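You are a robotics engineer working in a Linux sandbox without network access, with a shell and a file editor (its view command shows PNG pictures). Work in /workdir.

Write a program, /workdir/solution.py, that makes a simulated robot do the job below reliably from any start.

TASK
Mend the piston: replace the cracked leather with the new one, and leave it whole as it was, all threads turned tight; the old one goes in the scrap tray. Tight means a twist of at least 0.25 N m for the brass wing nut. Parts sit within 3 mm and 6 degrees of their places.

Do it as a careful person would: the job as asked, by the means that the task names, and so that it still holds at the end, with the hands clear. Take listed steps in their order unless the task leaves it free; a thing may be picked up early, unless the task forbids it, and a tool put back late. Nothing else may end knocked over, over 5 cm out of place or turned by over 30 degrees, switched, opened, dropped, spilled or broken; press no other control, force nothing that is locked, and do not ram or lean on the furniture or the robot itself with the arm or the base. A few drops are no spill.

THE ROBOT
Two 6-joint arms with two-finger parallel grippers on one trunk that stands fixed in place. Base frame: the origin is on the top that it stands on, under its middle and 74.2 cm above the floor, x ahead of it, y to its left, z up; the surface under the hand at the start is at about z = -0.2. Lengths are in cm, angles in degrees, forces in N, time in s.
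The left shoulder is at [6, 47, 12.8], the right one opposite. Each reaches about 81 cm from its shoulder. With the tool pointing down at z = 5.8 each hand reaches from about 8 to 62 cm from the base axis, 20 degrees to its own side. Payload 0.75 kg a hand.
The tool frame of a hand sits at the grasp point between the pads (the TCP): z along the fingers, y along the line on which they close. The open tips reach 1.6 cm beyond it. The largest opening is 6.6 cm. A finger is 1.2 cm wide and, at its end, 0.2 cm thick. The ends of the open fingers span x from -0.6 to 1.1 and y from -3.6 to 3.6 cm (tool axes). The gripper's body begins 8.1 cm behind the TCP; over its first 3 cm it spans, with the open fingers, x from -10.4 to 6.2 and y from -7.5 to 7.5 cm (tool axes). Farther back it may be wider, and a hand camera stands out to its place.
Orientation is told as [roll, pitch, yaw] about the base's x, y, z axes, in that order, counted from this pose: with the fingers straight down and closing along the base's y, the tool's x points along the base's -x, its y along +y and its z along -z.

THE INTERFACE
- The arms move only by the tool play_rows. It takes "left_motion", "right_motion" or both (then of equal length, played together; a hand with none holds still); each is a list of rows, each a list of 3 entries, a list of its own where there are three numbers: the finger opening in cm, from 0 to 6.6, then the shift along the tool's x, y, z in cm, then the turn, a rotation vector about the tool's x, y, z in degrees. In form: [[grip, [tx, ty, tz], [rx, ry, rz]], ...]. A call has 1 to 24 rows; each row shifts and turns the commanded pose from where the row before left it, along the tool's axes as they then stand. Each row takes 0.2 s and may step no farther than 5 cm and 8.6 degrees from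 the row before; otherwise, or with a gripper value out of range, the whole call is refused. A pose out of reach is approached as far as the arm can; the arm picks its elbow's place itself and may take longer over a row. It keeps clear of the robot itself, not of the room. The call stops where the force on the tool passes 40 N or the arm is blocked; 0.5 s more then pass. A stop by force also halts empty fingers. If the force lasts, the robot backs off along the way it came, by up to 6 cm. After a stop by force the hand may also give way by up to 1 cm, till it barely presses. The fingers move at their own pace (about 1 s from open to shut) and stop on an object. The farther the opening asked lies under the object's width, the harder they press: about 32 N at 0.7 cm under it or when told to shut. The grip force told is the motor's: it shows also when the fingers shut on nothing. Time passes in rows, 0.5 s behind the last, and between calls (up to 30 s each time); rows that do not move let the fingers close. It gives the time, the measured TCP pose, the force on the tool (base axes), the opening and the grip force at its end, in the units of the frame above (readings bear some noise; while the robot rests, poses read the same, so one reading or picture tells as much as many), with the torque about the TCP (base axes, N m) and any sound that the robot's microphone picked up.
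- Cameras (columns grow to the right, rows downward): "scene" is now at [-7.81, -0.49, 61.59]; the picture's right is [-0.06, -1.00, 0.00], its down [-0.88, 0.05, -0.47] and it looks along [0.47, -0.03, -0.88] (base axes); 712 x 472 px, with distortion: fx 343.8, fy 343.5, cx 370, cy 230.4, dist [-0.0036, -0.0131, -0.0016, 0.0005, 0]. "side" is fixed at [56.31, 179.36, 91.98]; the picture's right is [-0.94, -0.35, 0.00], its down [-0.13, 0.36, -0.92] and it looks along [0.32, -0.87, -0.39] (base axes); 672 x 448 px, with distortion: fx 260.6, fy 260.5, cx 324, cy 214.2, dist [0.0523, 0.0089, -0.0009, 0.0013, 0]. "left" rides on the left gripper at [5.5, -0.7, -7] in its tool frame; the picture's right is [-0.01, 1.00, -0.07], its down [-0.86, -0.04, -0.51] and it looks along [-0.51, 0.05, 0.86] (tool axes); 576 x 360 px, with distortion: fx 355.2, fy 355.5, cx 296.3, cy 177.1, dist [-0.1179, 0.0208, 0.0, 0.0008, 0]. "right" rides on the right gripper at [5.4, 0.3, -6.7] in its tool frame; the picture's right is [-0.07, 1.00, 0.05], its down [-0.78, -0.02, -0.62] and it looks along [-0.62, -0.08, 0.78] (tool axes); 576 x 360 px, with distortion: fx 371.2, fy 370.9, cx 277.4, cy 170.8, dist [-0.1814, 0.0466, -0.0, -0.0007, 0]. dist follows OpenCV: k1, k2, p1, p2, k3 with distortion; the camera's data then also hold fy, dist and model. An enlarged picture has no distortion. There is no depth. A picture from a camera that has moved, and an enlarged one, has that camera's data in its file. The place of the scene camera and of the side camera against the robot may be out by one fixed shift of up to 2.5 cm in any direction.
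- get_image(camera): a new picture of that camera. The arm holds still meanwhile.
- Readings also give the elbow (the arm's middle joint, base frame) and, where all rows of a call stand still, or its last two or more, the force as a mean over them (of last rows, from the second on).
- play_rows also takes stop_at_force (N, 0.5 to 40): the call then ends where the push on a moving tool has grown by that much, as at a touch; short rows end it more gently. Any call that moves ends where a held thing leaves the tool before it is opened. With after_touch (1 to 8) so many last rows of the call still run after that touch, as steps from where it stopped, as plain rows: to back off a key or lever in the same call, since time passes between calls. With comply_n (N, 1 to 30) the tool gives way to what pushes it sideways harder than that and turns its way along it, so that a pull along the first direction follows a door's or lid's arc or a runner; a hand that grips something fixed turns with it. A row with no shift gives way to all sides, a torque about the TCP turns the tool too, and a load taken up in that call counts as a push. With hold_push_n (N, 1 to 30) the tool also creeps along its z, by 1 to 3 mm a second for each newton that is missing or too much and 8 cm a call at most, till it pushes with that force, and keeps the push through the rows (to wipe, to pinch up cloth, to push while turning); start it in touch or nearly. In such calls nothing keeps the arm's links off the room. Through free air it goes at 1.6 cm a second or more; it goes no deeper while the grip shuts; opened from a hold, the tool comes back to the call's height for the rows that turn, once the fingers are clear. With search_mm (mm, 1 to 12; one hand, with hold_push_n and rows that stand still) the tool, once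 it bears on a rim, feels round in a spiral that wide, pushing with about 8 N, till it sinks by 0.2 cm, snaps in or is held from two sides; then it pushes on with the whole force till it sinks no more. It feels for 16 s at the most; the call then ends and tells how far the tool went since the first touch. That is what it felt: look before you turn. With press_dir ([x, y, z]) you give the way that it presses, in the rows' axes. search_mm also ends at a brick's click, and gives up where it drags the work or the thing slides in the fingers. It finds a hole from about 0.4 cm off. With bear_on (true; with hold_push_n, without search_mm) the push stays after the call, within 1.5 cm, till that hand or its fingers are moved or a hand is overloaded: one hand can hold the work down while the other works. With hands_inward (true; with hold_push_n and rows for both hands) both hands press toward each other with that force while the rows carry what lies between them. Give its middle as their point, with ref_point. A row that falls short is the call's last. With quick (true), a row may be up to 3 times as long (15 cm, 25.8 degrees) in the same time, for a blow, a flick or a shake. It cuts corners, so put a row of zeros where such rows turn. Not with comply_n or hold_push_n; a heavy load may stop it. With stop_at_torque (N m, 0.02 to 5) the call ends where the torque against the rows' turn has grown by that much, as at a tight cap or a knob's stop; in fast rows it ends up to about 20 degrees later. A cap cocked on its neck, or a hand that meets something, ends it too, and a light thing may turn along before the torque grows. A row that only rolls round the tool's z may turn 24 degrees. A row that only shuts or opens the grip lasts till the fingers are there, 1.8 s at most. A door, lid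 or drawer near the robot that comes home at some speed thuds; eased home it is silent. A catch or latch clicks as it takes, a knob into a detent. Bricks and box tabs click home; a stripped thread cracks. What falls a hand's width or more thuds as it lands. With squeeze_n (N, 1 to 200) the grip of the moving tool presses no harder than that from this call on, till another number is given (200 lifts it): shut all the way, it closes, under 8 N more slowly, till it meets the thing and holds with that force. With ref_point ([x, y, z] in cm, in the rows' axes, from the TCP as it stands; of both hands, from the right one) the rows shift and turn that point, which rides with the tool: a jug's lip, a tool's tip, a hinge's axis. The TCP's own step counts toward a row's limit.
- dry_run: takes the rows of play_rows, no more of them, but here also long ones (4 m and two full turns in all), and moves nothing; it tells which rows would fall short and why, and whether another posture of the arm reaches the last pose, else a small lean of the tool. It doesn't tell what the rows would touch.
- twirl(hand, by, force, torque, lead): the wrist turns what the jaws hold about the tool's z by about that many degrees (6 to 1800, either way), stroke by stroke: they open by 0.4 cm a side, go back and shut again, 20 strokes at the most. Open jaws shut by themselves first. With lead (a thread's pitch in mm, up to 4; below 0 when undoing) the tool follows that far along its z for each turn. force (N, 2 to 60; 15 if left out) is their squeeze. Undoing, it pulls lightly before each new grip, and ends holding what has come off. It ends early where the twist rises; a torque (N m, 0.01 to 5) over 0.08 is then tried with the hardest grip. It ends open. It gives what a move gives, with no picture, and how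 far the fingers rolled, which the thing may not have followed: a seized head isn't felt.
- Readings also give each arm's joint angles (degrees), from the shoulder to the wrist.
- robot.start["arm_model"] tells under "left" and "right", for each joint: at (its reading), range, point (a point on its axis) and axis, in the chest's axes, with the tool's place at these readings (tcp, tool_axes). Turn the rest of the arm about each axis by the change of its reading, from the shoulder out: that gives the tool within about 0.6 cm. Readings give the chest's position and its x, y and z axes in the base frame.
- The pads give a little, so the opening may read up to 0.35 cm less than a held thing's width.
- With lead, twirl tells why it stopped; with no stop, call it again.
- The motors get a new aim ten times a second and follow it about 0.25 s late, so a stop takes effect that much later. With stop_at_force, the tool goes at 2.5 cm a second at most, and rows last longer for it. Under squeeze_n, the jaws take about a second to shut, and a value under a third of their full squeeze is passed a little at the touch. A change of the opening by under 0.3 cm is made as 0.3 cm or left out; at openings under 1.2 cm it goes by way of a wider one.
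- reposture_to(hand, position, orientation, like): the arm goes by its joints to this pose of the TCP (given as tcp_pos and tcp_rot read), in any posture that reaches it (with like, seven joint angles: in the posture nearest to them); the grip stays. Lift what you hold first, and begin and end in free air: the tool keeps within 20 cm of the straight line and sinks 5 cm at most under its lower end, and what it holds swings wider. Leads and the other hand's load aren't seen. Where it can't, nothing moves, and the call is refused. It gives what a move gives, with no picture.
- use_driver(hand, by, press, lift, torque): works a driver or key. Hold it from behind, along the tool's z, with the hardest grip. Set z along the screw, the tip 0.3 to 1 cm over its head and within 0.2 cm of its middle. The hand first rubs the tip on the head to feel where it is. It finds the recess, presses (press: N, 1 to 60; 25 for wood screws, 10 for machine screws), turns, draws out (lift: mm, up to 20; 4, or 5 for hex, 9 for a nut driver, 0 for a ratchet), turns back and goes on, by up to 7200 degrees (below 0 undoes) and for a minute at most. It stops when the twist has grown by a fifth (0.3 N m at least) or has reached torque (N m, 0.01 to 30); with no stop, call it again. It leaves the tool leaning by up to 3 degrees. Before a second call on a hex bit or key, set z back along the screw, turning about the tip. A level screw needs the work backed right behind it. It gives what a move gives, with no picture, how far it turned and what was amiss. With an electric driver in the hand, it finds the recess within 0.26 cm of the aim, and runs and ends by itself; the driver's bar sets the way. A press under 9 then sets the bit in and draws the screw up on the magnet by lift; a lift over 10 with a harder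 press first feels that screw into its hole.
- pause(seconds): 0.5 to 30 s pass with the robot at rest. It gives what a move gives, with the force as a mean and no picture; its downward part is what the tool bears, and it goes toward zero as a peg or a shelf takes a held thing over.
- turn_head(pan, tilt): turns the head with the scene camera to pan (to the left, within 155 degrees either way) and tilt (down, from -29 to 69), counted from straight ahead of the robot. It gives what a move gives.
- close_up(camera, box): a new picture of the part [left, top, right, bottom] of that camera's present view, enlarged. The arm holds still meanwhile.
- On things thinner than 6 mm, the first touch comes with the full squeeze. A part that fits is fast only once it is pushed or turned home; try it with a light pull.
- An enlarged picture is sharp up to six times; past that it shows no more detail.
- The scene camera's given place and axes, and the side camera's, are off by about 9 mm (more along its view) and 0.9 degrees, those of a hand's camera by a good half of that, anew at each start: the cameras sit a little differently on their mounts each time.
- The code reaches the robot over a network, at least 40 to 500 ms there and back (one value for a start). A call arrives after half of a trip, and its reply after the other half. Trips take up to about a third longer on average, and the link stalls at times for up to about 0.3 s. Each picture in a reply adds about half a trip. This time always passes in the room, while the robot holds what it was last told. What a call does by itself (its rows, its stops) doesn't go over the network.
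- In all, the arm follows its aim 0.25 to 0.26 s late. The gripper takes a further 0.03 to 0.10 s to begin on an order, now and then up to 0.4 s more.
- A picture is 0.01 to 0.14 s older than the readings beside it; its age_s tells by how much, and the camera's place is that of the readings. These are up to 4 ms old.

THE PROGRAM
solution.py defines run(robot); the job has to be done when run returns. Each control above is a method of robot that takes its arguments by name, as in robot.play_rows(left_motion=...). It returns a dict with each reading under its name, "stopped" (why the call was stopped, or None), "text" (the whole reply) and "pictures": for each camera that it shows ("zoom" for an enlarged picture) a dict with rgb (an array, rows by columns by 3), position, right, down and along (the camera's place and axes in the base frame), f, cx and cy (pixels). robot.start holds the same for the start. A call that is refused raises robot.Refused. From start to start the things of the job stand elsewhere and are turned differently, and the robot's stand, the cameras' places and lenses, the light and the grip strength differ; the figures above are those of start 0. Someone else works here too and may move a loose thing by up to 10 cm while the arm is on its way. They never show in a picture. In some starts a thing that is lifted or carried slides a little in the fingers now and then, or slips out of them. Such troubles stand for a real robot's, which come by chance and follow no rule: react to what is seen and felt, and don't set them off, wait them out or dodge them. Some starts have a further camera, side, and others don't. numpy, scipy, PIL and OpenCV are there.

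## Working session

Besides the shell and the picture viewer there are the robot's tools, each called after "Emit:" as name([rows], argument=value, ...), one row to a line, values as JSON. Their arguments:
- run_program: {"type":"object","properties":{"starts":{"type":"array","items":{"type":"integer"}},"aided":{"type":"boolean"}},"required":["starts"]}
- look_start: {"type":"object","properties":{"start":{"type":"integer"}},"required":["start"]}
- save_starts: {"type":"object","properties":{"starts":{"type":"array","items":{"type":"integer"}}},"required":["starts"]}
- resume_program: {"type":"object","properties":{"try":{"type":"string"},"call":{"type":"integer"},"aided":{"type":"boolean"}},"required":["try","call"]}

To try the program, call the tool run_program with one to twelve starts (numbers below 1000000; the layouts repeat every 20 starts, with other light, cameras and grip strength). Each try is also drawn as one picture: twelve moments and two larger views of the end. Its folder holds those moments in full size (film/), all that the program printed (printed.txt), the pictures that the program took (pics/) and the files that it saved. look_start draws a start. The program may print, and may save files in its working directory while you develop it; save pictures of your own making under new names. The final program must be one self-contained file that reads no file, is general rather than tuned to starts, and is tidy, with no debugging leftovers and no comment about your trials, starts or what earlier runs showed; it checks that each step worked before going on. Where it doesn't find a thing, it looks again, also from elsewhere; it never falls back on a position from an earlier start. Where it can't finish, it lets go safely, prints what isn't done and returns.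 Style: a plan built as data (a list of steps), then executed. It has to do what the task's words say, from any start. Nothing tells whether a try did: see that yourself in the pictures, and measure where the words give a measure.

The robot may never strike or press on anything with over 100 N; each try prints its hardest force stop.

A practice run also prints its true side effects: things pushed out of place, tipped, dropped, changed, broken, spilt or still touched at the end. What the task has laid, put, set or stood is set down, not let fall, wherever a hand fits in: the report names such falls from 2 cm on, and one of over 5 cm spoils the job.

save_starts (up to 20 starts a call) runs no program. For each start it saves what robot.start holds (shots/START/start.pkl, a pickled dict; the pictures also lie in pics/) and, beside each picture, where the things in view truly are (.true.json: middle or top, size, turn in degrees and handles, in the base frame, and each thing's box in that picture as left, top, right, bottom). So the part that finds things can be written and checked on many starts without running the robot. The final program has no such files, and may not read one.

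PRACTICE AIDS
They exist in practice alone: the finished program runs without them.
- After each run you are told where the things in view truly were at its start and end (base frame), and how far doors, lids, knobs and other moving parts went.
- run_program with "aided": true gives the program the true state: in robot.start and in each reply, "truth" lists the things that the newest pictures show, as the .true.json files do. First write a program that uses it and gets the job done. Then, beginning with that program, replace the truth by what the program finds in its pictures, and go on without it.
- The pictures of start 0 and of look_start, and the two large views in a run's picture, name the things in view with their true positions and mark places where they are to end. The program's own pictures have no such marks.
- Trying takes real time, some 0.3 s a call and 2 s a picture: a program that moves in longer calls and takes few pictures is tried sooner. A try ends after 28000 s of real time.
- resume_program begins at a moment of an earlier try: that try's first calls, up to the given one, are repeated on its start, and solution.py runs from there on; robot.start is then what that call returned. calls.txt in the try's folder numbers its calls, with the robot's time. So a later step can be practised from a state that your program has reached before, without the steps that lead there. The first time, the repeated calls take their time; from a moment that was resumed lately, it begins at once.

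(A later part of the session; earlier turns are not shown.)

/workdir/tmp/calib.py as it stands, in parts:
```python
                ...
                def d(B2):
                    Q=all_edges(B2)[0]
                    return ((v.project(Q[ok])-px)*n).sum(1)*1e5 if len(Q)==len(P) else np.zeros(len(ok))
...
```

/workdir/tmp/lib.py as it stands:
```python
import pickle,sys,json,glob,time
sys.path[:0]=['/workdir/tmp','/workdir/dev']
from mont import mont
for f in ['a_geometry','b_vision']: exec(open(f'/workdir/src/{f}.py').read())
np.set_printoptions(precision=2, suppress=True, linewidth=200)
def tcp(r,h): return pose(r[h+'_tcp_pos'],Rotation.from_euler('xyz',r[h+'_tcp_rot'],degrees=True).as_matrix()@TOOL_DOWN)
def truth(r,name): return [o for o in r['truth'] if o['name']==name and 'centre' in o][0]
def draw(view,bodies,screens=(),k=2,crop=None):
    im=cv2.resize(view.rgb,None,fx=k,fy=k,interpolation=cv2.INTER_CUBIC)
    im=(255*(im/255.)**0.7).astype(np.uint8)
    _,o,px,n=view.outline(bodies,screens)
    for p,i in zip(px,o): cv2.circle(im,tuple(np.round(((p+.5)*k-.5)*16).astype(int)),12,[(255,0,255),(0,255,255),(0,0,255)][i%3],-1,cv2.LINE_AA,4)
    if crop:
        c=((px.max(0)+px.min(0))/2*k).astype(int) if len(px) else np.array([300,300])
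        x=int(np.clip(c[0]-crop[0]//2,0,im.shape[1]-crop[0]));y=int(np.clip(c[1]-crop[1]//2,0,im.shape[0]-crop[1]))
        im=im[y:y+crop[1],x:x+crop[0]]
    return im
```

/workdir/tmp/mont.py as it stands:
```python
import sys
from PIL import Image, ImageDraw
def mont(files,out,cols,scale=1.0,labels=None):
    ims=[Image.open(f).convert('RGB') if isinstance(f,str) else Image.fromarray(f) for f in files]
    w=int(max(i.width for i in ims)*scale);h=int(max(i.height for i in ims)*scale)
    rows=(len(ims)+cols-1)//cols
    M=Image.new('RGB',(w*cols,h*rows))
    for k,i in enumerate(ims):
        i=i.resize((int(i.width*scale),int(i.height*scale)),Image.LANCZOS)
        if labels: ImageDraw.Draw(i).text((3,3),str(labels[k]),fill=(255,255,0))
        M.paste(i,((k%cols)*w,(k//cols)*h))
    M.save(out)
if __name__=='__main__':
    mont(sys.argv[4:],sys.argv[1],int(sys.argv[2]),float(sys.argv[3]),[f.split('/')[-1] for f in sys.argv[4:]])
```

Emit:
save_starts(starts=[20,21,22,23,24,25,26,27,28,29,30,31,32,33,34,35,36,37,38,39])

```text
shots/20: start.pkl, pics/000_scene.true.json, pics/000_right.true.json, pics/000_left.true.json, pics/000_side.true.json
shots/21: start.pkl, pics/000_scene.true.json, pics/000_right.true.json, pics/000_left.true.json, pics/000_side.true.json
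shots/22: start.pkl, pics/000_scene.true.json, pics/000_right.true.json, pics/000_left.true.json, pics/000_side.true.json
shots/23: start.pkl, pics/000_scene.true.json, pics/000_right.true.json, pics/000_left.true.json, pics/000_side.true.json
shots/24: start.pkl, pics/000_scene.true.json, pics/000_right.true.json, pics/000_left.true.json, pics/000_side.true.json
shots/25: start.pkl, pics/000_scene.true.json, pics/000_right.true.json, pics/000_left.true.json, pics/000_side.true.json
shots/26: start.pkl, pics/000_scene.true.json, pics/000_right.true.json, pics/000_left.true.json, pics/000_side.true.json
shots/27: start.pkl, pics/000_scene.true.json, pics/000_right.true.json, pics/000_left.true.json, pics/000_side.true.json
shots/28: start.pkl, pics/000_scene.true.json, pics/000_right.true.json, pics/000_left.true.json, pics/000_side.true.json
shots/29: start.pkl, pics/000_scene.true.json, pics/000_right.true.json, pics/000_left.true.json, pics/000_side.true.json
shots/30: start.pkl, pics/000_scene.true.json, pics/000_right.true.json, pics/000_left.true.json, pics/000_side.true.json
shots/31: start.pkl, pics/000_scene.true.json, pics/000_right.true.json, pics/000_left.true.json, pics/000_side.true.json
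shots/32: start.pkl, pics/000_scene.true.json, pics/000_right.true.json, pics/000_left.true.json, pics/000_side.true.json
shots/33: start.pkl, pics/000_scene.true.json, pics/000_right.true.json, pics/000_left.true.json, pics/000_side.true.json
shots/34: start.pkl, pics/000_scene.true.json, pics/000_right.true.json, pics/000_left.true.json, pics/000_side.true.json
shots/35: start.pkl, pics/000_scene.true.json, pics/000_right.true.json, pics/000_left.true.json, pics/000_side.true.json
shots/36: start.pkl, pics/000_scene.true.json, pics/000_right.true.json, pics/000_left.true.json, pics/000_side.true.json
shots/37: start.pkl, pics/000_scene.true.json, pics/000_right.true.json, pics/000_left.true.json, pics/000_side.true.json
shots/38: start.pkl, pics/000_scene.true.json, pics/000_right.true.json, pics/000_left.true.json, pics/000_side.true.json
shots/39: start.pkl, pics/000_scene.true.json, pics/000_right.true.json, pics/000_left.true.json, pics/000_side.true.json
```

```bash
cd /workdir
python3 -c "
import json,glob,numpy as np
for s in range(20):
  for k in(s,s+20):
    t={}
    for f in glob.glob(f'shots/{k}/pics/*.true.json'): t.update({o['name']:o for o in json.load(open(f))['things']})
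    p=t['brass wing nut'];d=lambda c:[round(float(np.hypot(c[0]-6,c[1]-y)),1) for y in(47,-47)]
    l=t['new leather'];tr=t['scrap tray'];lf=t.get('piston leaflet',{})
    if k<20 or s<4: print(k,'P',p['centre'],p['yaw'],d(p['centre']),'L',l['centre'][:2],l['tilt'],d(l['centre']),'T',tr['centre'][:2],d(tr['centre']),'F',lf.get('centre'),lf.get('yaw'),lf.get('size'))
"
```

```text
0 P [16.9, 4.7, 15.1] -94.0 [43.7, 52.8] L [24.7, 15.8] 0 [36.4, 65.5] T [17.1, -16.3] [64.3, 32.6] F [40.8, -3.9, 13.5] -89.0 [43.4, 19.9, 27.4]
20 P [16.9, 4.7, 15.1] -94.0 [43.7, 52.8] L [24.7, 15.8] 0 [36.4, 65.5] T [17.1, -16.3] [64.3, 32.6] F [40.8, -3.9, 13.5] -89.0 [43.4, 19.9, 27.4]
1 P [31.6, 0.1, 16.4] -92.0 [53.4, 53.6] L [44.2, 0.8] 0 [59.9, 61.2] T [30.3, -24.1] [75.1, 33.4] F None None None
21 P [31.6, 0.1, 16.4] -92.0 [53.4, 53.6] L [44.2, 0.8] 0 [59.9, 61.2] T [30.3, -24.1] [75.1, 33.4] F None None None
2 P [28.2, 5.5, 13.7] -95.0 [47.1, 57.0] L [23.1, 16.7] 0 [34.8, 66.0] T [27.2, -14.9] [65.4, 38.5] F [48.0, 12.9, 11.8] -97.0 [39.5, 18.1, 24.9]
22 P [28.2, 5.5, 13.7] -95.0 [47.1, 57.0] L [23.1, 16.7] 0 [34.8, 66.0] T [27.2, -14.9] [65.4, 38.5] F [48.1, 12.9, 11.8] -97.0 [39.5, 18.1, 24.9]
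3 P [20.5, 0.6, 14.9] -92.0 [48.6, 49.8] L [9.0, -9.3] 0 [56.4, 37.8] T [20.8, -19.2] [67.8, 31.5] F [46.2, -0.8, 12.3] -110.0 [39.2, 18.0, 24.7]
23 P [20.5, 0.6, 14.9] -92.0 [48.6, 49.8] L [9.0, -9.3] 0 [56.4, 37.8] T [20.8, -19.2] [67.8, 31.5] F [46.2, -0.8, 12.3] -110.0 [39.2, 18.0, 24.7]
4 P [28.3, 2.9, 15.2] -96.0 [49.4, 54.7] L [33.3, 20.5] 0 [38.0, 72.8] T [26.6, -16.7] [66.9, 36.6] F [46.4, -0.9, 11.9] -100.0 [39.1, 17.9, 24.7]
5 P [25.1, -2.0, 15.8] -93.0 [52.6, 48.9] L [17.7, -1.2] 0 [49.6, 47.3] T [26.1, -22.2] [72.1, 31.9] F None None None
6 P [24.9, -4.7, 15.6] -95.0 [55.0, 46.3] L [37.6, -0.3] 0 [56.9, 56.4] T [14.0, 3.7] [44.0, 51.3] F [52.9, -17.2, 13.8] -94.0 [45.2, 20.7, 28.6]
7 P [24.1, 3.1, 13.7] -92.0 [47.5, 53.3] L [8.9, 11.0] 0 [36.1, 58.1] T [23.9, -17.0] [66.5, 34.9] F [45.5, 9.8, 11.9] -77.0 [40.1, 18.4, 25.3]
8 P [26.7, 2.9, 16.0] -92.0 [48.7, 54.0] L [14.6, -3.2] 0 [50.9, 44.6] T [26.1, -20.8] [70.7, 33.0] F [44.6, 10.2, 12.2] -87.0 [40.1, 18.4, 25.4]
9 P [25.3, -0.9, 14.9] -84.0 [51.6, 50.0] L [26.2, 18.2] 0 [35.2, 68.3] T [29.2, -21.0] [71.8, 34.8] F [53.8, 15.1, 12.8] -70.0 [40.8, 18.7, 25.8]
10 P [30.6, 6.0, 15.0] -94.0 [47.8, 58.4] L [19.6, 4.0] 0 [45.1, 52.8] T [29.4, -17.0] [68.1, 38.0] F [50.7, 14.9, 12.4] -105.0 [41.8, 19.2, 26.4]
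11 P [18.1, -6.0, 15.7] -96.0 [54.4, 42.7] L [11.5, 11.5] 0 [35.9, 58.8] T [16.2, -29.3] [77.0, 20.4] F [38.7, 0.7, 11.7] -98.0 [39.6, 18.2, 25.0]
12 P [25.9, -1.7, 15.2] -83.0 [52.6, 49.5] L [18.1, -12.4] 0 [60.6, 36.7] T [27.4, -24.9] [75.0, 30.8] F [52.4, -5.0, 13.4] -89.0 [45.5, 20.9, 28.7]
13 P [18.8, 8.3, 15.3] -85.0 [40.8, 56.8] L [23.3, 0.2] 0 [49.9, 50.3] T [22.8, -12.8] [62.1, 38.1] F [47.0, -0.1, 13.5] -72.0 [43.9, 20.1, 27.8]
14 P [27.5, 3.0, 16.4] -91.0 [49.0, 54.4] L [12.9, 17.6] 0 [30.2, 65.0] T [28.3, -17.1] [67.9, 37.3] F [53.9, -4.3, 12.4] -91.0 [39.8, 18.3, 25.2]
15 P [29.4, 5.1, 14.0] -83.0 [48.0, 57.1] L [11.6, 23.3] 0 [24.4, 70.5] T [32.8, -16.9] [69.3, 40.3] F [56.0, 3.5, 13.0] -73.0 [42.5, 19.5, 26.9]
16 P [24.4, 8.4, 14.5] -85.0 [42.8, 58.4] L [34.3, -2.2] 0 [56.8, 53.0] T [27.8, -12.1] [63.0, 41.1] F [52.0, 2.7, 13.9] -89.0 [44.5, 20.4, 28.1]
17 P [17.7, 3.2, 14.4] -89.0 [45.3, 51.5] L [11.1, 20.7] 0 [26.8, 67.9] T [17.6, -21.0] [69.0, 28.5] F [38.5, 5.0, 13.0] -95.0 [44.2, 20.3, 27.9]
18 P [18.8, 3.4, 13.9] -85.0 [45.4, 52.0] L [19.4, 18.1] 0 [31.9, 66.5] T [21.7, -17.1] [66.0, 33.8] F [40.1, 6.2, 12.3] -80.0 [39.9, 18.3, 25.2]
19 P [15.8, -2.3, 13.7] -83.0 [50.3, 45.8] L [15.6, 26.5] 0 [22.6, 74.1] T [19.2, -22.7] [70.9, 27.7] F [41.0, 0.2, 13.4] -69.0 [44.4, 20.4, 28.1]
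```

```bash
cd /workdir && ls -la . src dev tmp runs && cat src/a_geometry.py
```

```text
.:
total 44
drwxr-xr-x  9 agent agent 4096 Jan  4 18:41 .
drwxr-xr-x 22 root  root  4096 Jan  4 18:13 ..
drwxr-xr-x  2 agent agent 4096 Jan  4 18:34 dev
drwxr-xr-x  2 agent agent 4096 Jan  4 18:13 pics
drwxr-xr-x  7 agent agent 4096 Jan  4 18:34 runs
drwxr-xr-x 42 agent agent 4096 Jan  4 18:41 shots
-rw-r--r--  1 agent agent 3862 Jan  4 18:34 solution.py
drwxr-xr-x  2 agent agent 4096 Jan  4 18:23 src
drwxr-xr-x  3 agent agent 4096 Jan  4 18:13 start0
drwxr-xr-x  2 agent agent 4096 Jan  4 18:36 tmp

dev:
total 24
drwxr-xr-x 2 agent agent 4096 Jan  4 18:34 .
drwxr-xr-x 9 agent agent 4096 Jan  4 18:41 ..
-rw-r--r-- 1 agent agent 2418 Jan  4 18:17 base0.py
-rw-r--r-- 1 agent agent 1591 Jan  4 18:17 e1.py
-rw-r--r-- 1 agent agent 2151 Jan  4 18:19 e2.py
-rw-r--r-- 1 agent agent 1444 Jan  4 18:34 e3.py

runs:
total 28
drwxr-xr-x 7 agent agent 4096 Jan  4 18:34 .
drwxr-xr-x 9 agent agent 4096 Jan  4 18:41 ..
drwxr-xr-x 4 agent agent 4096 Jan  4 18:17 002_start0
drwxr-xr-x 4 agent agent 4096 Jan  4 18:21 003_start0
drwxr-xr-x 4 agent agent 4096 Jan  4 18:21 003_start3
drwxr-xr-x 4 agent agent 4096 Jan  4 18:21 003_start9
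drwxr-xr-x 4 agent agent 4096 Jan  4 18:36 004_start9

src:
total 28
drwxr-xr-x 2 agent agent 4096 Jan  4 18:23 .
drwxr-xr-x 9 agent agent 4096 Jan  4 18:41 ..
-rw-r--r-- 1 agent agent 7311 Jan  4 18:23 a_geometry.py
-rw-r--r-- 1 agent agent 8815 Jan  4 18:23 b_vision.py

tmp:
total 524
drwxr-xr-x 2 agent agent   4096 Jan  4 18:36 .
drwxr-xr-x 9 agent agent   4096 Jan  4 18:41 ..
-rw-r--r-- 1 agent agent 241152 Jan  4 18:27 a.jpg
-rw-r--r-- 1 agent agent 129299 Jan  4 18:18 b.jpg
-rw-r--r-- 1 agent agent   2518 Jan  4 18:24 calib.py
-rw-r--r-- 1 agent agent   7673 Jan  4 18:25 fing.pkl
-rw-r--r-- 1 agent agent   2439 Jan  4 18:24 fing.py
-rw-r--r-- 1 agent agent   1599 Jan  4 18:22 g0.py
-rw-r--r-- 1 agent agent   1293 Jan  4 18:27 geo.pkl
-rw-r--r-- 1 agent agent   3223 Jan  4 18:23 geo.py
-rw-r--r-- 1 agent agent   1978 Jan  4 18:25 geo2.py
-rw-r--r-- 1 agent agent  90627 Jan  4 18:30 kin.pkl
-rw-r--r-- 1 agent agent   1596 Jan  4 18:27 kin.py
-rw-r--r-- 1 agent agent    591 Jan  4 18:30 kin2.py
-rw-r--r-- 1 agent agent   1629 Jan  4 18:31 kin3.py
-rw-r--r-- 1 agent agent   1235 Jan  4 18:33 kin4.py
-rw-r--r-- 1 agent agent    548 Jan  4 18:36 kin5.py
-rw-r--r-- 1 agent agent   1076 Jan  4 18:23 lib.py
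-rw-r--r-- 1 agent agent    730 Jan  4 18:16 mont.py
import cv2
import numpy as np
from scipy import ndimage
from scipy.optimize import least_squares
from scipy.spatial.transform import Rotation

# ---------------------------------------------------------------- poses
# Lengths are in cm, angles in degrees; a pose is a 4 x 4 matrix.

UP = np.array([0.0, 0.0, 1.0])
TOOL_DOWN = np.diag([-1.0, 1.0, -1.0])
norm = np.linalg.norm


def unit(v):
    return v / np.maximum(norm(v, axis=-1, keepdims=True), 1e-12)


def rot(vector):
    return cv2.Rodrigues(np.radians(np.asarray(vector, float)))[0]


def rot_z(angle):
    return rot([0, 0, angle])


def rotvec(matrix):
    return Rotation.from_matrix(matrix).as_rotvec(degrees=True)


def pose(position=(0, 0, 0), axes=np.eye(3)):
    result = np.eye(4)
    result[:3, :3], result[:3, 3] = axes, position
    return result


def inverse(frame):
    return np.linalg.inv(frame)


def apply(frame, points):
    return np.asarray(points, float) @ frame[:3, :3].T + frame[:3, 3]


def scaled(frame, size):
    return frame @ np.diag([size, size, size, 1.0])


def shifted(frame, shift):
    return pose(frame[:3, 3] + shift, frame[:3, :3])


def twisted(frame, twist):
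    """The pose moved by a shift and a rotation vector along its own axes."""
    return frame @ pose(twist[:3], rot(twist[3:6]))


def twist_between(first, second):
    step = inverse(first) @ second
    return np.r_[step[:3, 3], rotvec(step[:3, :3])]


def wrap(angle, period=360.0):
    return (angle + period / 2) % period - period / 2


def bearing(vector):
    return np.degrees(np.arctan2(vector[1], vector[0]))


def heading(angle):
    angle = np.radians(angle)
    return np.stack([np.cos(angle), np.sin(angle), np.zeros_like(angle)], -1)


def angle_between(a, b):
    return np.degrees(np.arccos(np.clip(unit(a) @ unit(b), -1, 1)))


def swing(a, b):
    """The least rotation that takes direction a to direction b."""
    return rot(unit(np.cross(a, b)) * angle_between(a, b))


# ---------------------------------------------------------------- solids
# A solid gives points on the edges that a camera may see, with their
# directions, and tells which points it hides from a camera.

class Lathe:
    """A solid of revolution, given by its closed outline of (radius, height)."""

    def __init__(self, *outline, spacing=0.2):
        self.outline = np.array(outline, float)
        self.steps = np.roll(self.outline, -1, 0) - self.outline
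        points, tangents = [], []
        for radius, height in self.outline:
            if radius > 0:
                count = max(20, int(2 * np.pi * round(radius, 1) / spacing))
                angles = np.arange(count) * 360 / count
                points.append(radius * heading(angles) + height * UP)
                tangents.append(heading(angles + 90))
        self.rims = np.vstack(points), np.vstack(tangents)
        self.flanks = np.array([
            [*(corner + step * share), step[0] / step[1]]
            for corner, step in zip(self.outline, self.steps) if abs(step[1]) > 0.25
            for share in np.linspace(0.2, 0.8, max(2, int(abs(round(step[1], 1)) / spacing)))])

    def edges(self, eye):
        radius, height, slope = self.flanks.T
        cosine = (radius + slope * (eye[2] - height)) / max(norm(eye[:2]), 1e-6)
        seen = abs(cosine) < 0.98
        points, tangents = [self.rims[0]], [self.rims[1]]
        for side in (1, -1):
            out = heading(bearing(eye) + side * np.degrees(np.arccos(cosine[seen])))
            points.append(out * radius[seen, None] + height[seen, None] * UP)
            tangents.append(unit(out * slope[seen, None] + UP))
        return np.vstack(points), np.vstack(tangents)

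    def hides(self, points, eye):
        ray = unit(eye - points)
        climb = np.where(abs(ray[:, 2:]) < 1e-5, 1e-5, ray[:, 2:])
        start = (self.outline[:, 1] - points[:, 2:]) / climb
        rate = self.steps[:, 1] / climb
        pp = (points[:, :2] ** 2).sum(1)[:, None]
        pr = (points[:, :2] * ray[:, :2]).sum(1)[:, None]
        rr = (ray[:, :2] ** 2).sum(1)[:, None]
        radius, growth = self.outline[:, 0], self.steps[:, 0]
        a = rr * rate ** 2 - growth ** 2 + 1e-12
        b = pr * rate + rr * start * rate - radius * growth
        square = b * b - a * (pp + 2 * pr * start + rr * start ** 2 - radius ** 2)
        hidden = np.zeros(len(points), bool)
        for sign in (1, -1):
            share = (-b + sign * np.sqrt(np.maximum(square, 0))) / a
            hidden |= ((square > 0) & (share > 0) & (share < 1)
                       & (start + share * rate > 0.04)).any(1)
        return hidden


class Prism:
    """A convex solid between two polygons with matching corners."""

    def __init__(self, first, second, spacing=0.35):
        first, second = np.array(first, float), np.array(second, float)
        after = np.roll(np.arange(len(first)), -1)
        points, tangents = [], []
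        for a, b in zip(np.vstack([first, second, first]),
                        np.vstack([first[after], second[after], second])):
            count = max(1, int(round(norm(b - a), 1) / spacing))
            points.append(a + np.outer((np.arange(count) + 1) / (count + 1), b - a))
            tangents.append(np.tile(unit(b - a), (count, 1)))
        self.rims = np.vstack(points), np.vstack(tangents)
        self.corners = np.vstack([first, second])
        anchors = np.vstack([first, first[:1], second[:1]])
        normals = unit(np.vstack([np.cross(first[after] - first, second - first)] + [
            np.cross(face[1] - face[0], face[2] - face[0]) for face in (first, second)]))
        outward = np.sign(((anchors - self.corners.mean(0)) * normals).sum(1))
        self.normals = normals * outward[:, None]
        self.offsets = (anchors * self.normals).sum(1)

    def edges(self, eye):
        return self.rims

    def hides(self, points, eye):
        towards = unit(eye - points) @ self.normals.T + 1e-9
        reach = (self.offsets - 0.005 - points @ self.normals.T) / towards
        enter = np.where(towards < 0, reach, 0).max(1)
        return np.where(towards > 0, reach, np.inf).min(1) > np.maximum(enter, 0)


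def block(x, y, z):
    """A box, given by its three ranges."""
    floor = [(x[0], y[0]), (x[1], y[0]), (x[1], y[1]), (x[0], y[1])]
    return Prism(*([(*corner, height) for corner in floor] for height in z))


def visible_edges(bodies, screens=()):
    """The edge points of bodies, each (solids, pose in the camera), that neither they
    nor the screens hide: points and directions in each body's frame, and its index."""
    everything = [(solids, inverse(frame)) for solids, frame in (*bodies, *screens)]
    found = [(*solid.edges(everything[index][1][:3, 3]), index)
             for index, (solids, _) in enumerate(bodies) for solid in solids]
    points = np.vstack([f[0] for f in found])
    tangents = np.vstack([f[1] for f in found])
    owner = np.concatenate([np.full(len(f[0]), f[2]) for f in found])
    in_camera = np.vstack([apply(bodies[f[2]][1], f[0]) for f in found])
    seen = np.flatnonzero(in_camera[:, 2] > 0.7 * norm(in_camera[:, :2], axis=1) + 0.5)
    for solids, back in everything:
        for solid in solids:
            seen = seen[~solid.hides(apply(back, in_camera[seen]), back[:3, 3])]
    return points[seen], tangents[seen], owner[seen]
```

```bash
cd /workdir && cat src/b_vision.py && cat dev/base0.py
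```

```text
# ---------------------------------------------------------------- pictures

class View:
    """A picture with its camera's data."""

    def __init__(self, picture):
        self.rgb = np.ascontiguousarray(picture["rgb"], np.uint8)
        self.height, self.width = self.rgb.shape[:2]
        axes = np.array([picture[name] for name in ("right", "down", "along")], float).T
        self.told = pose(picture["position"], Rotation.from_matrix(axes).as_matrix())
        self.focal = np.array([picture["f"], picture.get("fy") or picture["f"]], float)
        self.centre = np.array([picture["cx"], picture["cy"]], float) - 0.5
        self.dist = np.zeros(5) if picture.get("dist") is None else np.array(picture["dist"], float)
        self.tone = cv2.GaussianBlur(np.log(self.rgb.astype(np.float32) + 25), (0, 0), 0.8)
        self.covered = np.zeros((self.height, self.width), np.uint8)

    def project(self, points):
        """Pixels of points given in the camera's frame."""
        flat = points[..., :2] / np.maximum(points[..., 2:], 0.1)
        k1, k2, p1, p2, k3 = self.dist
        x, y = flat[..., :1], flat[..., 1:]
        rr = np.minimum(x * x + y * y, 2.0)
        skew = np.concatenate([2 * p1 * x * y + p2 * (rr + 2 * x * x),
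                               2 * p2 * x * y + p1 * (rr + 2 * y * y)], -1)
        return self.centre + self.focal * (flat * (1 + rr * (k1 + rr * (k2 + rr * k3))) + skew)

    def rays(self, pixels):
        """Directions, in the camera's frame, in which the pixels look."""
        pixels = np.asarray(pixels, float)
        rays = np.concatenate([(pixels - self.centre) / self.focal,
                               np.ones_like(pixels[..., :1])], -1)
        for _ in range(12):
            rays[..., :2] += (pixels - self.project(rays)) / self.focal
        return unit(rays)

    def shows(self, pixels, border=3):
        x, y = np.round(np.moveaxis(pixels, -1, 0)).astype(int)
        inside = (x >= border) & (y >= border) & (x < self.width - border) & (y < self.height - border)
        return inside & (self.covered[y.clip(0, self.height - 1), x.clip(0, self.width - 1)] == 0)

    def sample(self, image, pixels):
        return cv2.remap(image, pixels.astype(np.float32), None, cv2.INTER_LINEAR,
                         borderMode=cv2.BORDER_REPLICATE)

    def outline(self, bodies, screens=()):
        """Visible edge points of the bodies, their owners, pixels and normals in the picture."""
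        points, tangents, owner = visible_edges(bodies, screens)
        pixels = self.project(placed(bodies, points, owner))
        along = self.project(placed(bodies, points + 0.01 * tangents, owner)) - pixels
        keep = self.shows(pixels)
        return points[keep], owner[keep], pixels[keep], unit(along[keep, ::-1] * [1, -1])

    def edge_strength(self, pixels, normals, reach):
        """How clearly (0 to 1) an edge crosses each normal, at offsets along it."""
        offsets = np.arange(-reach - 1, reach + 1.1, 0.5)
        line = pixels[:, None] + offsets[:, None] * normals[:, None]
        aside = normals[:, None, ::-1] * [1.2, -1.2]
        left, middle, right = (self.sample(self.tone, line + k * aside) for k in (-1, 0, 1))
        mean = (left + middle + right) / 3
        across = norm(mean[:, 2:] - mean[:, :-2], axis=2)
        askew = norm(right - left, axis=2)[:, 2:-2] / 2.4
        before, here, after = across[:, :-2], across[:, 1:-1], across[:, 2:]
        peak = (here >= before) & (here > after)
        where = offsets[2:-2] + peak * 0.25 * (after - before) / np.maximum(2 * here - before - after, 1e-6)
        return where, peak * here ** 2 / (here ** 2 + 0.06 ** 2 + 6 * askew ** 2)

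    def support(self, bodies, screens=(), slack=1.0):
        """For each body, how well (0 to 1) the picture shows its edges, and how many are in sight."""
        _, owner, pixels, normals = self.outline(bodies, screens)
        counts = np.bincount(owner, minlength=len(bodies))
        if not len(owner):
            return np.zeros(len(bodies)), counts
        where, strength = self.edge_strength(pixels, normals, np.ceil(3 * slack))
        found = (strength * np.exp(-0.5 * (where / slack) ** 2)).max(1)
        return np.bincount(owner, found, len(bodies)) / np.maximum(counts, 8), counts


def placed(bodies, points, owner):
    frames = np.array([frame for _, frame in bodies])[owner]
    return np.einsum("nij,nj->ni", frames[:, :3, :3], points) + frames[:, :3, 3]


def fit_edges(views, arrange, spread, start=None, slacks=(3, 2.5, 2, 1.5, 1.2, 1, 0.8, 0.8)):
    """Adjusts parameters till the bodies' edges lie on the edges in the pictures.

    arrange(parameters) gives (bodies, screens) for each view. The parameters are expected
    within about spread of zero. Gives them and their covariance."""
    spread = np.asarray(spread, float)
    values = np.zeros(len(spread)) if start is None else np.array(start, float)
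    for slack in slacks:
        layout = arrange(values)
        nudged = [arrange(values + nudge) for nudge in np.diag(spread * 1e-3)]
        slopes, wheres, strengths = [], [], []
        for index, (view, (bodies, screens)) in enumerate(zip(views, layout)):
            points, owner, pixels, normals = view.outline(bodies, screens)
            if len(points):
                where, strength = view.edge_strength(pixels, normals, np.ceil(3 * slack + 1))
                wheres.append(where)
                strengths.append(strength)
                slopes.append(np.stack([
                    ((view.project(placed(other[index][0], points, owner)) - pixels) * normals).sum(1)
                    for other in nudged], 1) * 1e3)
        if not slopes:
            return values, np.diag(spread ** 2)
        slope, where, strength = np.vstack(slopes), np.vstack(wheres), np.vstack(strengths)
        step = np.zeros(len(spread))
        for _ in range(6):
            match = strength ** 2 * np.exp(-0.5 * ((where - (slope @ step)[:, None]) / slack) ** 2)
            total = match.sum(1)
            aim = (match * where).sum(1) / (total + 1e-9)
            weight = total / (total + 0.1) / (1.5 * slack) ** 2
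            normal = slope.T @ (slope * weight[:, None]) + np.eye(len(spread))
            step = np.linalg.solve(normal, slope.T @ (weight * aim) - values / spread)
        values = values + step * spread
    return values, np.linalg.inv(normal) * np.outer(spread, spread)


class EdgeSearch:
    """Slides an outline over a picture to find where it matches the edges."""
    BINS = 12

    def __init__(self, view, blur=3):
        self.view = view
        dx, dy = (cv2.Sobel(view.tone, cv2.CV_32F, *order) / 8 for order in ((1, 0), (0, 1)))
        xx, xy, yy = (dx * dx).sum(2), (dx * dy).sum(2), (dy * dy).sum(2)
        self.maps = []
        for c, s, _ in heading(np.arange(self.BINS) * 180 / self.BINS):
            across = c * c * xx + 2 * c * s * xy + s * s * yy
            clear = (across / (across + 0.05 ** 2 + 10 * (xx + yy - across))).astype(np.float32)
            clear[view.covered > 0] = 0
            clear = cv2.dilate(clear, cv2.getStructuringElement(cv2.MORPH_ELLIPSE, (blur, blur)))
            self.maps.append(clear)
        clutter = np.mean(self.maps, 0)
        self.maps = [cv2.GaussianBlur(clear - 0.7 * clutter, (0, 0), blur / 4) for clear in self.maps]

    def scores(self, pixels, normals, reach):
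        """The match for every shift of up to reach pixels, as rows by columns."""
        side = 2 * reach + 1
        total = np.zeros((side, side), np.float32)
        bins = np.round(bearing(normals.T) * self.BINS / 180).astype(int) % self.BINS
        for (x, y), index in zip(np.round(pixels).astype(int) - reach, bins):
            patch = self.maps[index][max(y, 0):max(y + side, 0), max(x, 0):max(x + side, 0)]
            top, left = max(-y, 0), max(-x, 0)
            total[top:top + patch.shape[0], left:left + patch.shape[1]] += patch
        return total / max(len(pixels), 20)

    def best(self, bodies, reach, screens=()):
        """The best match within reach: its score and the camera's turn that brings it about."""
        points, tangents, owner = visible_edges(bodies, screens)
        if len(points) < 10:
            return 0.0, np.eye(4)
        points, tangents, owner = (a[::1 + len(a) // 400] for a in (points, tangents, owner))
        pixels = self.view.project(placed(bodies, points, owner))
        along = self.view.project(placed(bodies, points + 0.01 * tangents, owner)) - pixels
        scores = self.scores(pixels, along[:, ::-1] * [1, -1], reach)
        shift = np.array(np.unravel_index(scores.argmax(), scores.shape))[::-1] - reach
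        middle = np.clip(pixels.mean(0), 0, [self.view.width, self.view.height])
        return scores.max(), pose(axes=swing(*self.view.rays([middle, middle + shift])))


import numpy as np, pickle, cv2
from scipy.spatial.transform import Rotation as Rot
np.set_printoptions(precision=2, suppress=True, linewidth=200)
R0=np.diag([-1.,1,-1])
def rpy2R(r): return Rot.from_euler('xyz',r,degrees=True).as_matrix()@R0
def R2rpy(R): return Rot.from_matrix(R@R0).as_euler('xyz',degrees=True)
def rv(R): return Rot.from_matrix(R).as_rotvec(degrees=True)
def Rv(v): return Rot.from_rotvec(v,degrees=True).as_matrix()
def project(pic,P):
    P=np.atleast_2d(P)-pic['position']
    z=P@pic['along'];x=P@pic['right']/z;y=P@pic['down']/z
    d=pic.get('dist')
    if d is not None:
        r2=x*x+y*y;k=1+d[0]*r2+d[1]*r2**2+d[4]*r2**3
        x,y=x*k+2*d[2]*x*y+d[3]*(r2+2*x*x),y*k+d[2]*(r2+2*y*y)+2*d[3]*x*y
    return np.stack([pic['cx']+pic['f']*x,pic['cy']+pic.get('fy',pic['f'])*y],-1)
class Bot:
    def __init__(s,robot):
        s.r=robot;s.last=robot.start;s.log=[('start',{},robot.start)]
        s.cmd={h:s.pose(h) for h in('left','right')};s.grip={'left':6.6,'right':6.6}
    def pose(s,h): return np.array(s.last[h+'_tcp_pos'],float),rpy2R(s.last[h+'_tcp_rot'])
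    def call(s,n,**k):
        r=getattr(s.r,n)(**k);s.log.append((n,k,r))
        if 'left_tcp_pos' in r: s.last=r
        return r
    def save(s): pickle.dump(s.log,open('log.pkl','wb'))
    def move(s,h,p,R,grip=None,step=2.5,astep=7,tail=0,**k):
        if grip is not None: s.grip[h]=grip
        p0,Ra=s.cmd[h];p=np.array(p,float);w=rv(Ra.T@R)
        n=max(1,int(np.ceil(max(np.linalg.norm(p-p0)/step,np.linalg.norm(w)/astep))))
        rows=[[s.grip[h],((Ra@Rv(w*i/n)).T@(p-p0)/n).tolist(),(w/n).tolist()] for i in range(n)]+[[s.grip[h],[0,0,0],[0,0,0]]]*tail
        for i in range(0,len(rows),24):
            r=s.call('play_rows',**{h+'_motion':rows[i:i+24]},**k)
            if r['stopped']: print('STOP',r['stopped']);break
        s.cmd[h]=(p,R)
        q,Q=s.pose(h)
        print(len(s.log)-1,h,'cmd',p,R2rpy(R),'err',q-p,rv(Q@R.T),'F',r[h+'_force'],r[h+'_torque'],'w',r[h+'_width'],r[h+'_grasp_force'],'t',r['clock'],list(r['pictures']))
        return r
    def zoom(s,cam,P,half,pic=None):
        if pic is None: pic=s.call('get_image',camera=cam)['pictures'][cam]
        u,v=project(pic,P)[0];H,W=pic['rgb'].shape[:2]
        return s.call('close_up',camera=cam,box=[u-half[0],v-half[1],u+half[0],v+half[1]])
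def truth(r,name):
    return [o for o in r['truth'] if o['name']==name and 'centre' in o][0]
```

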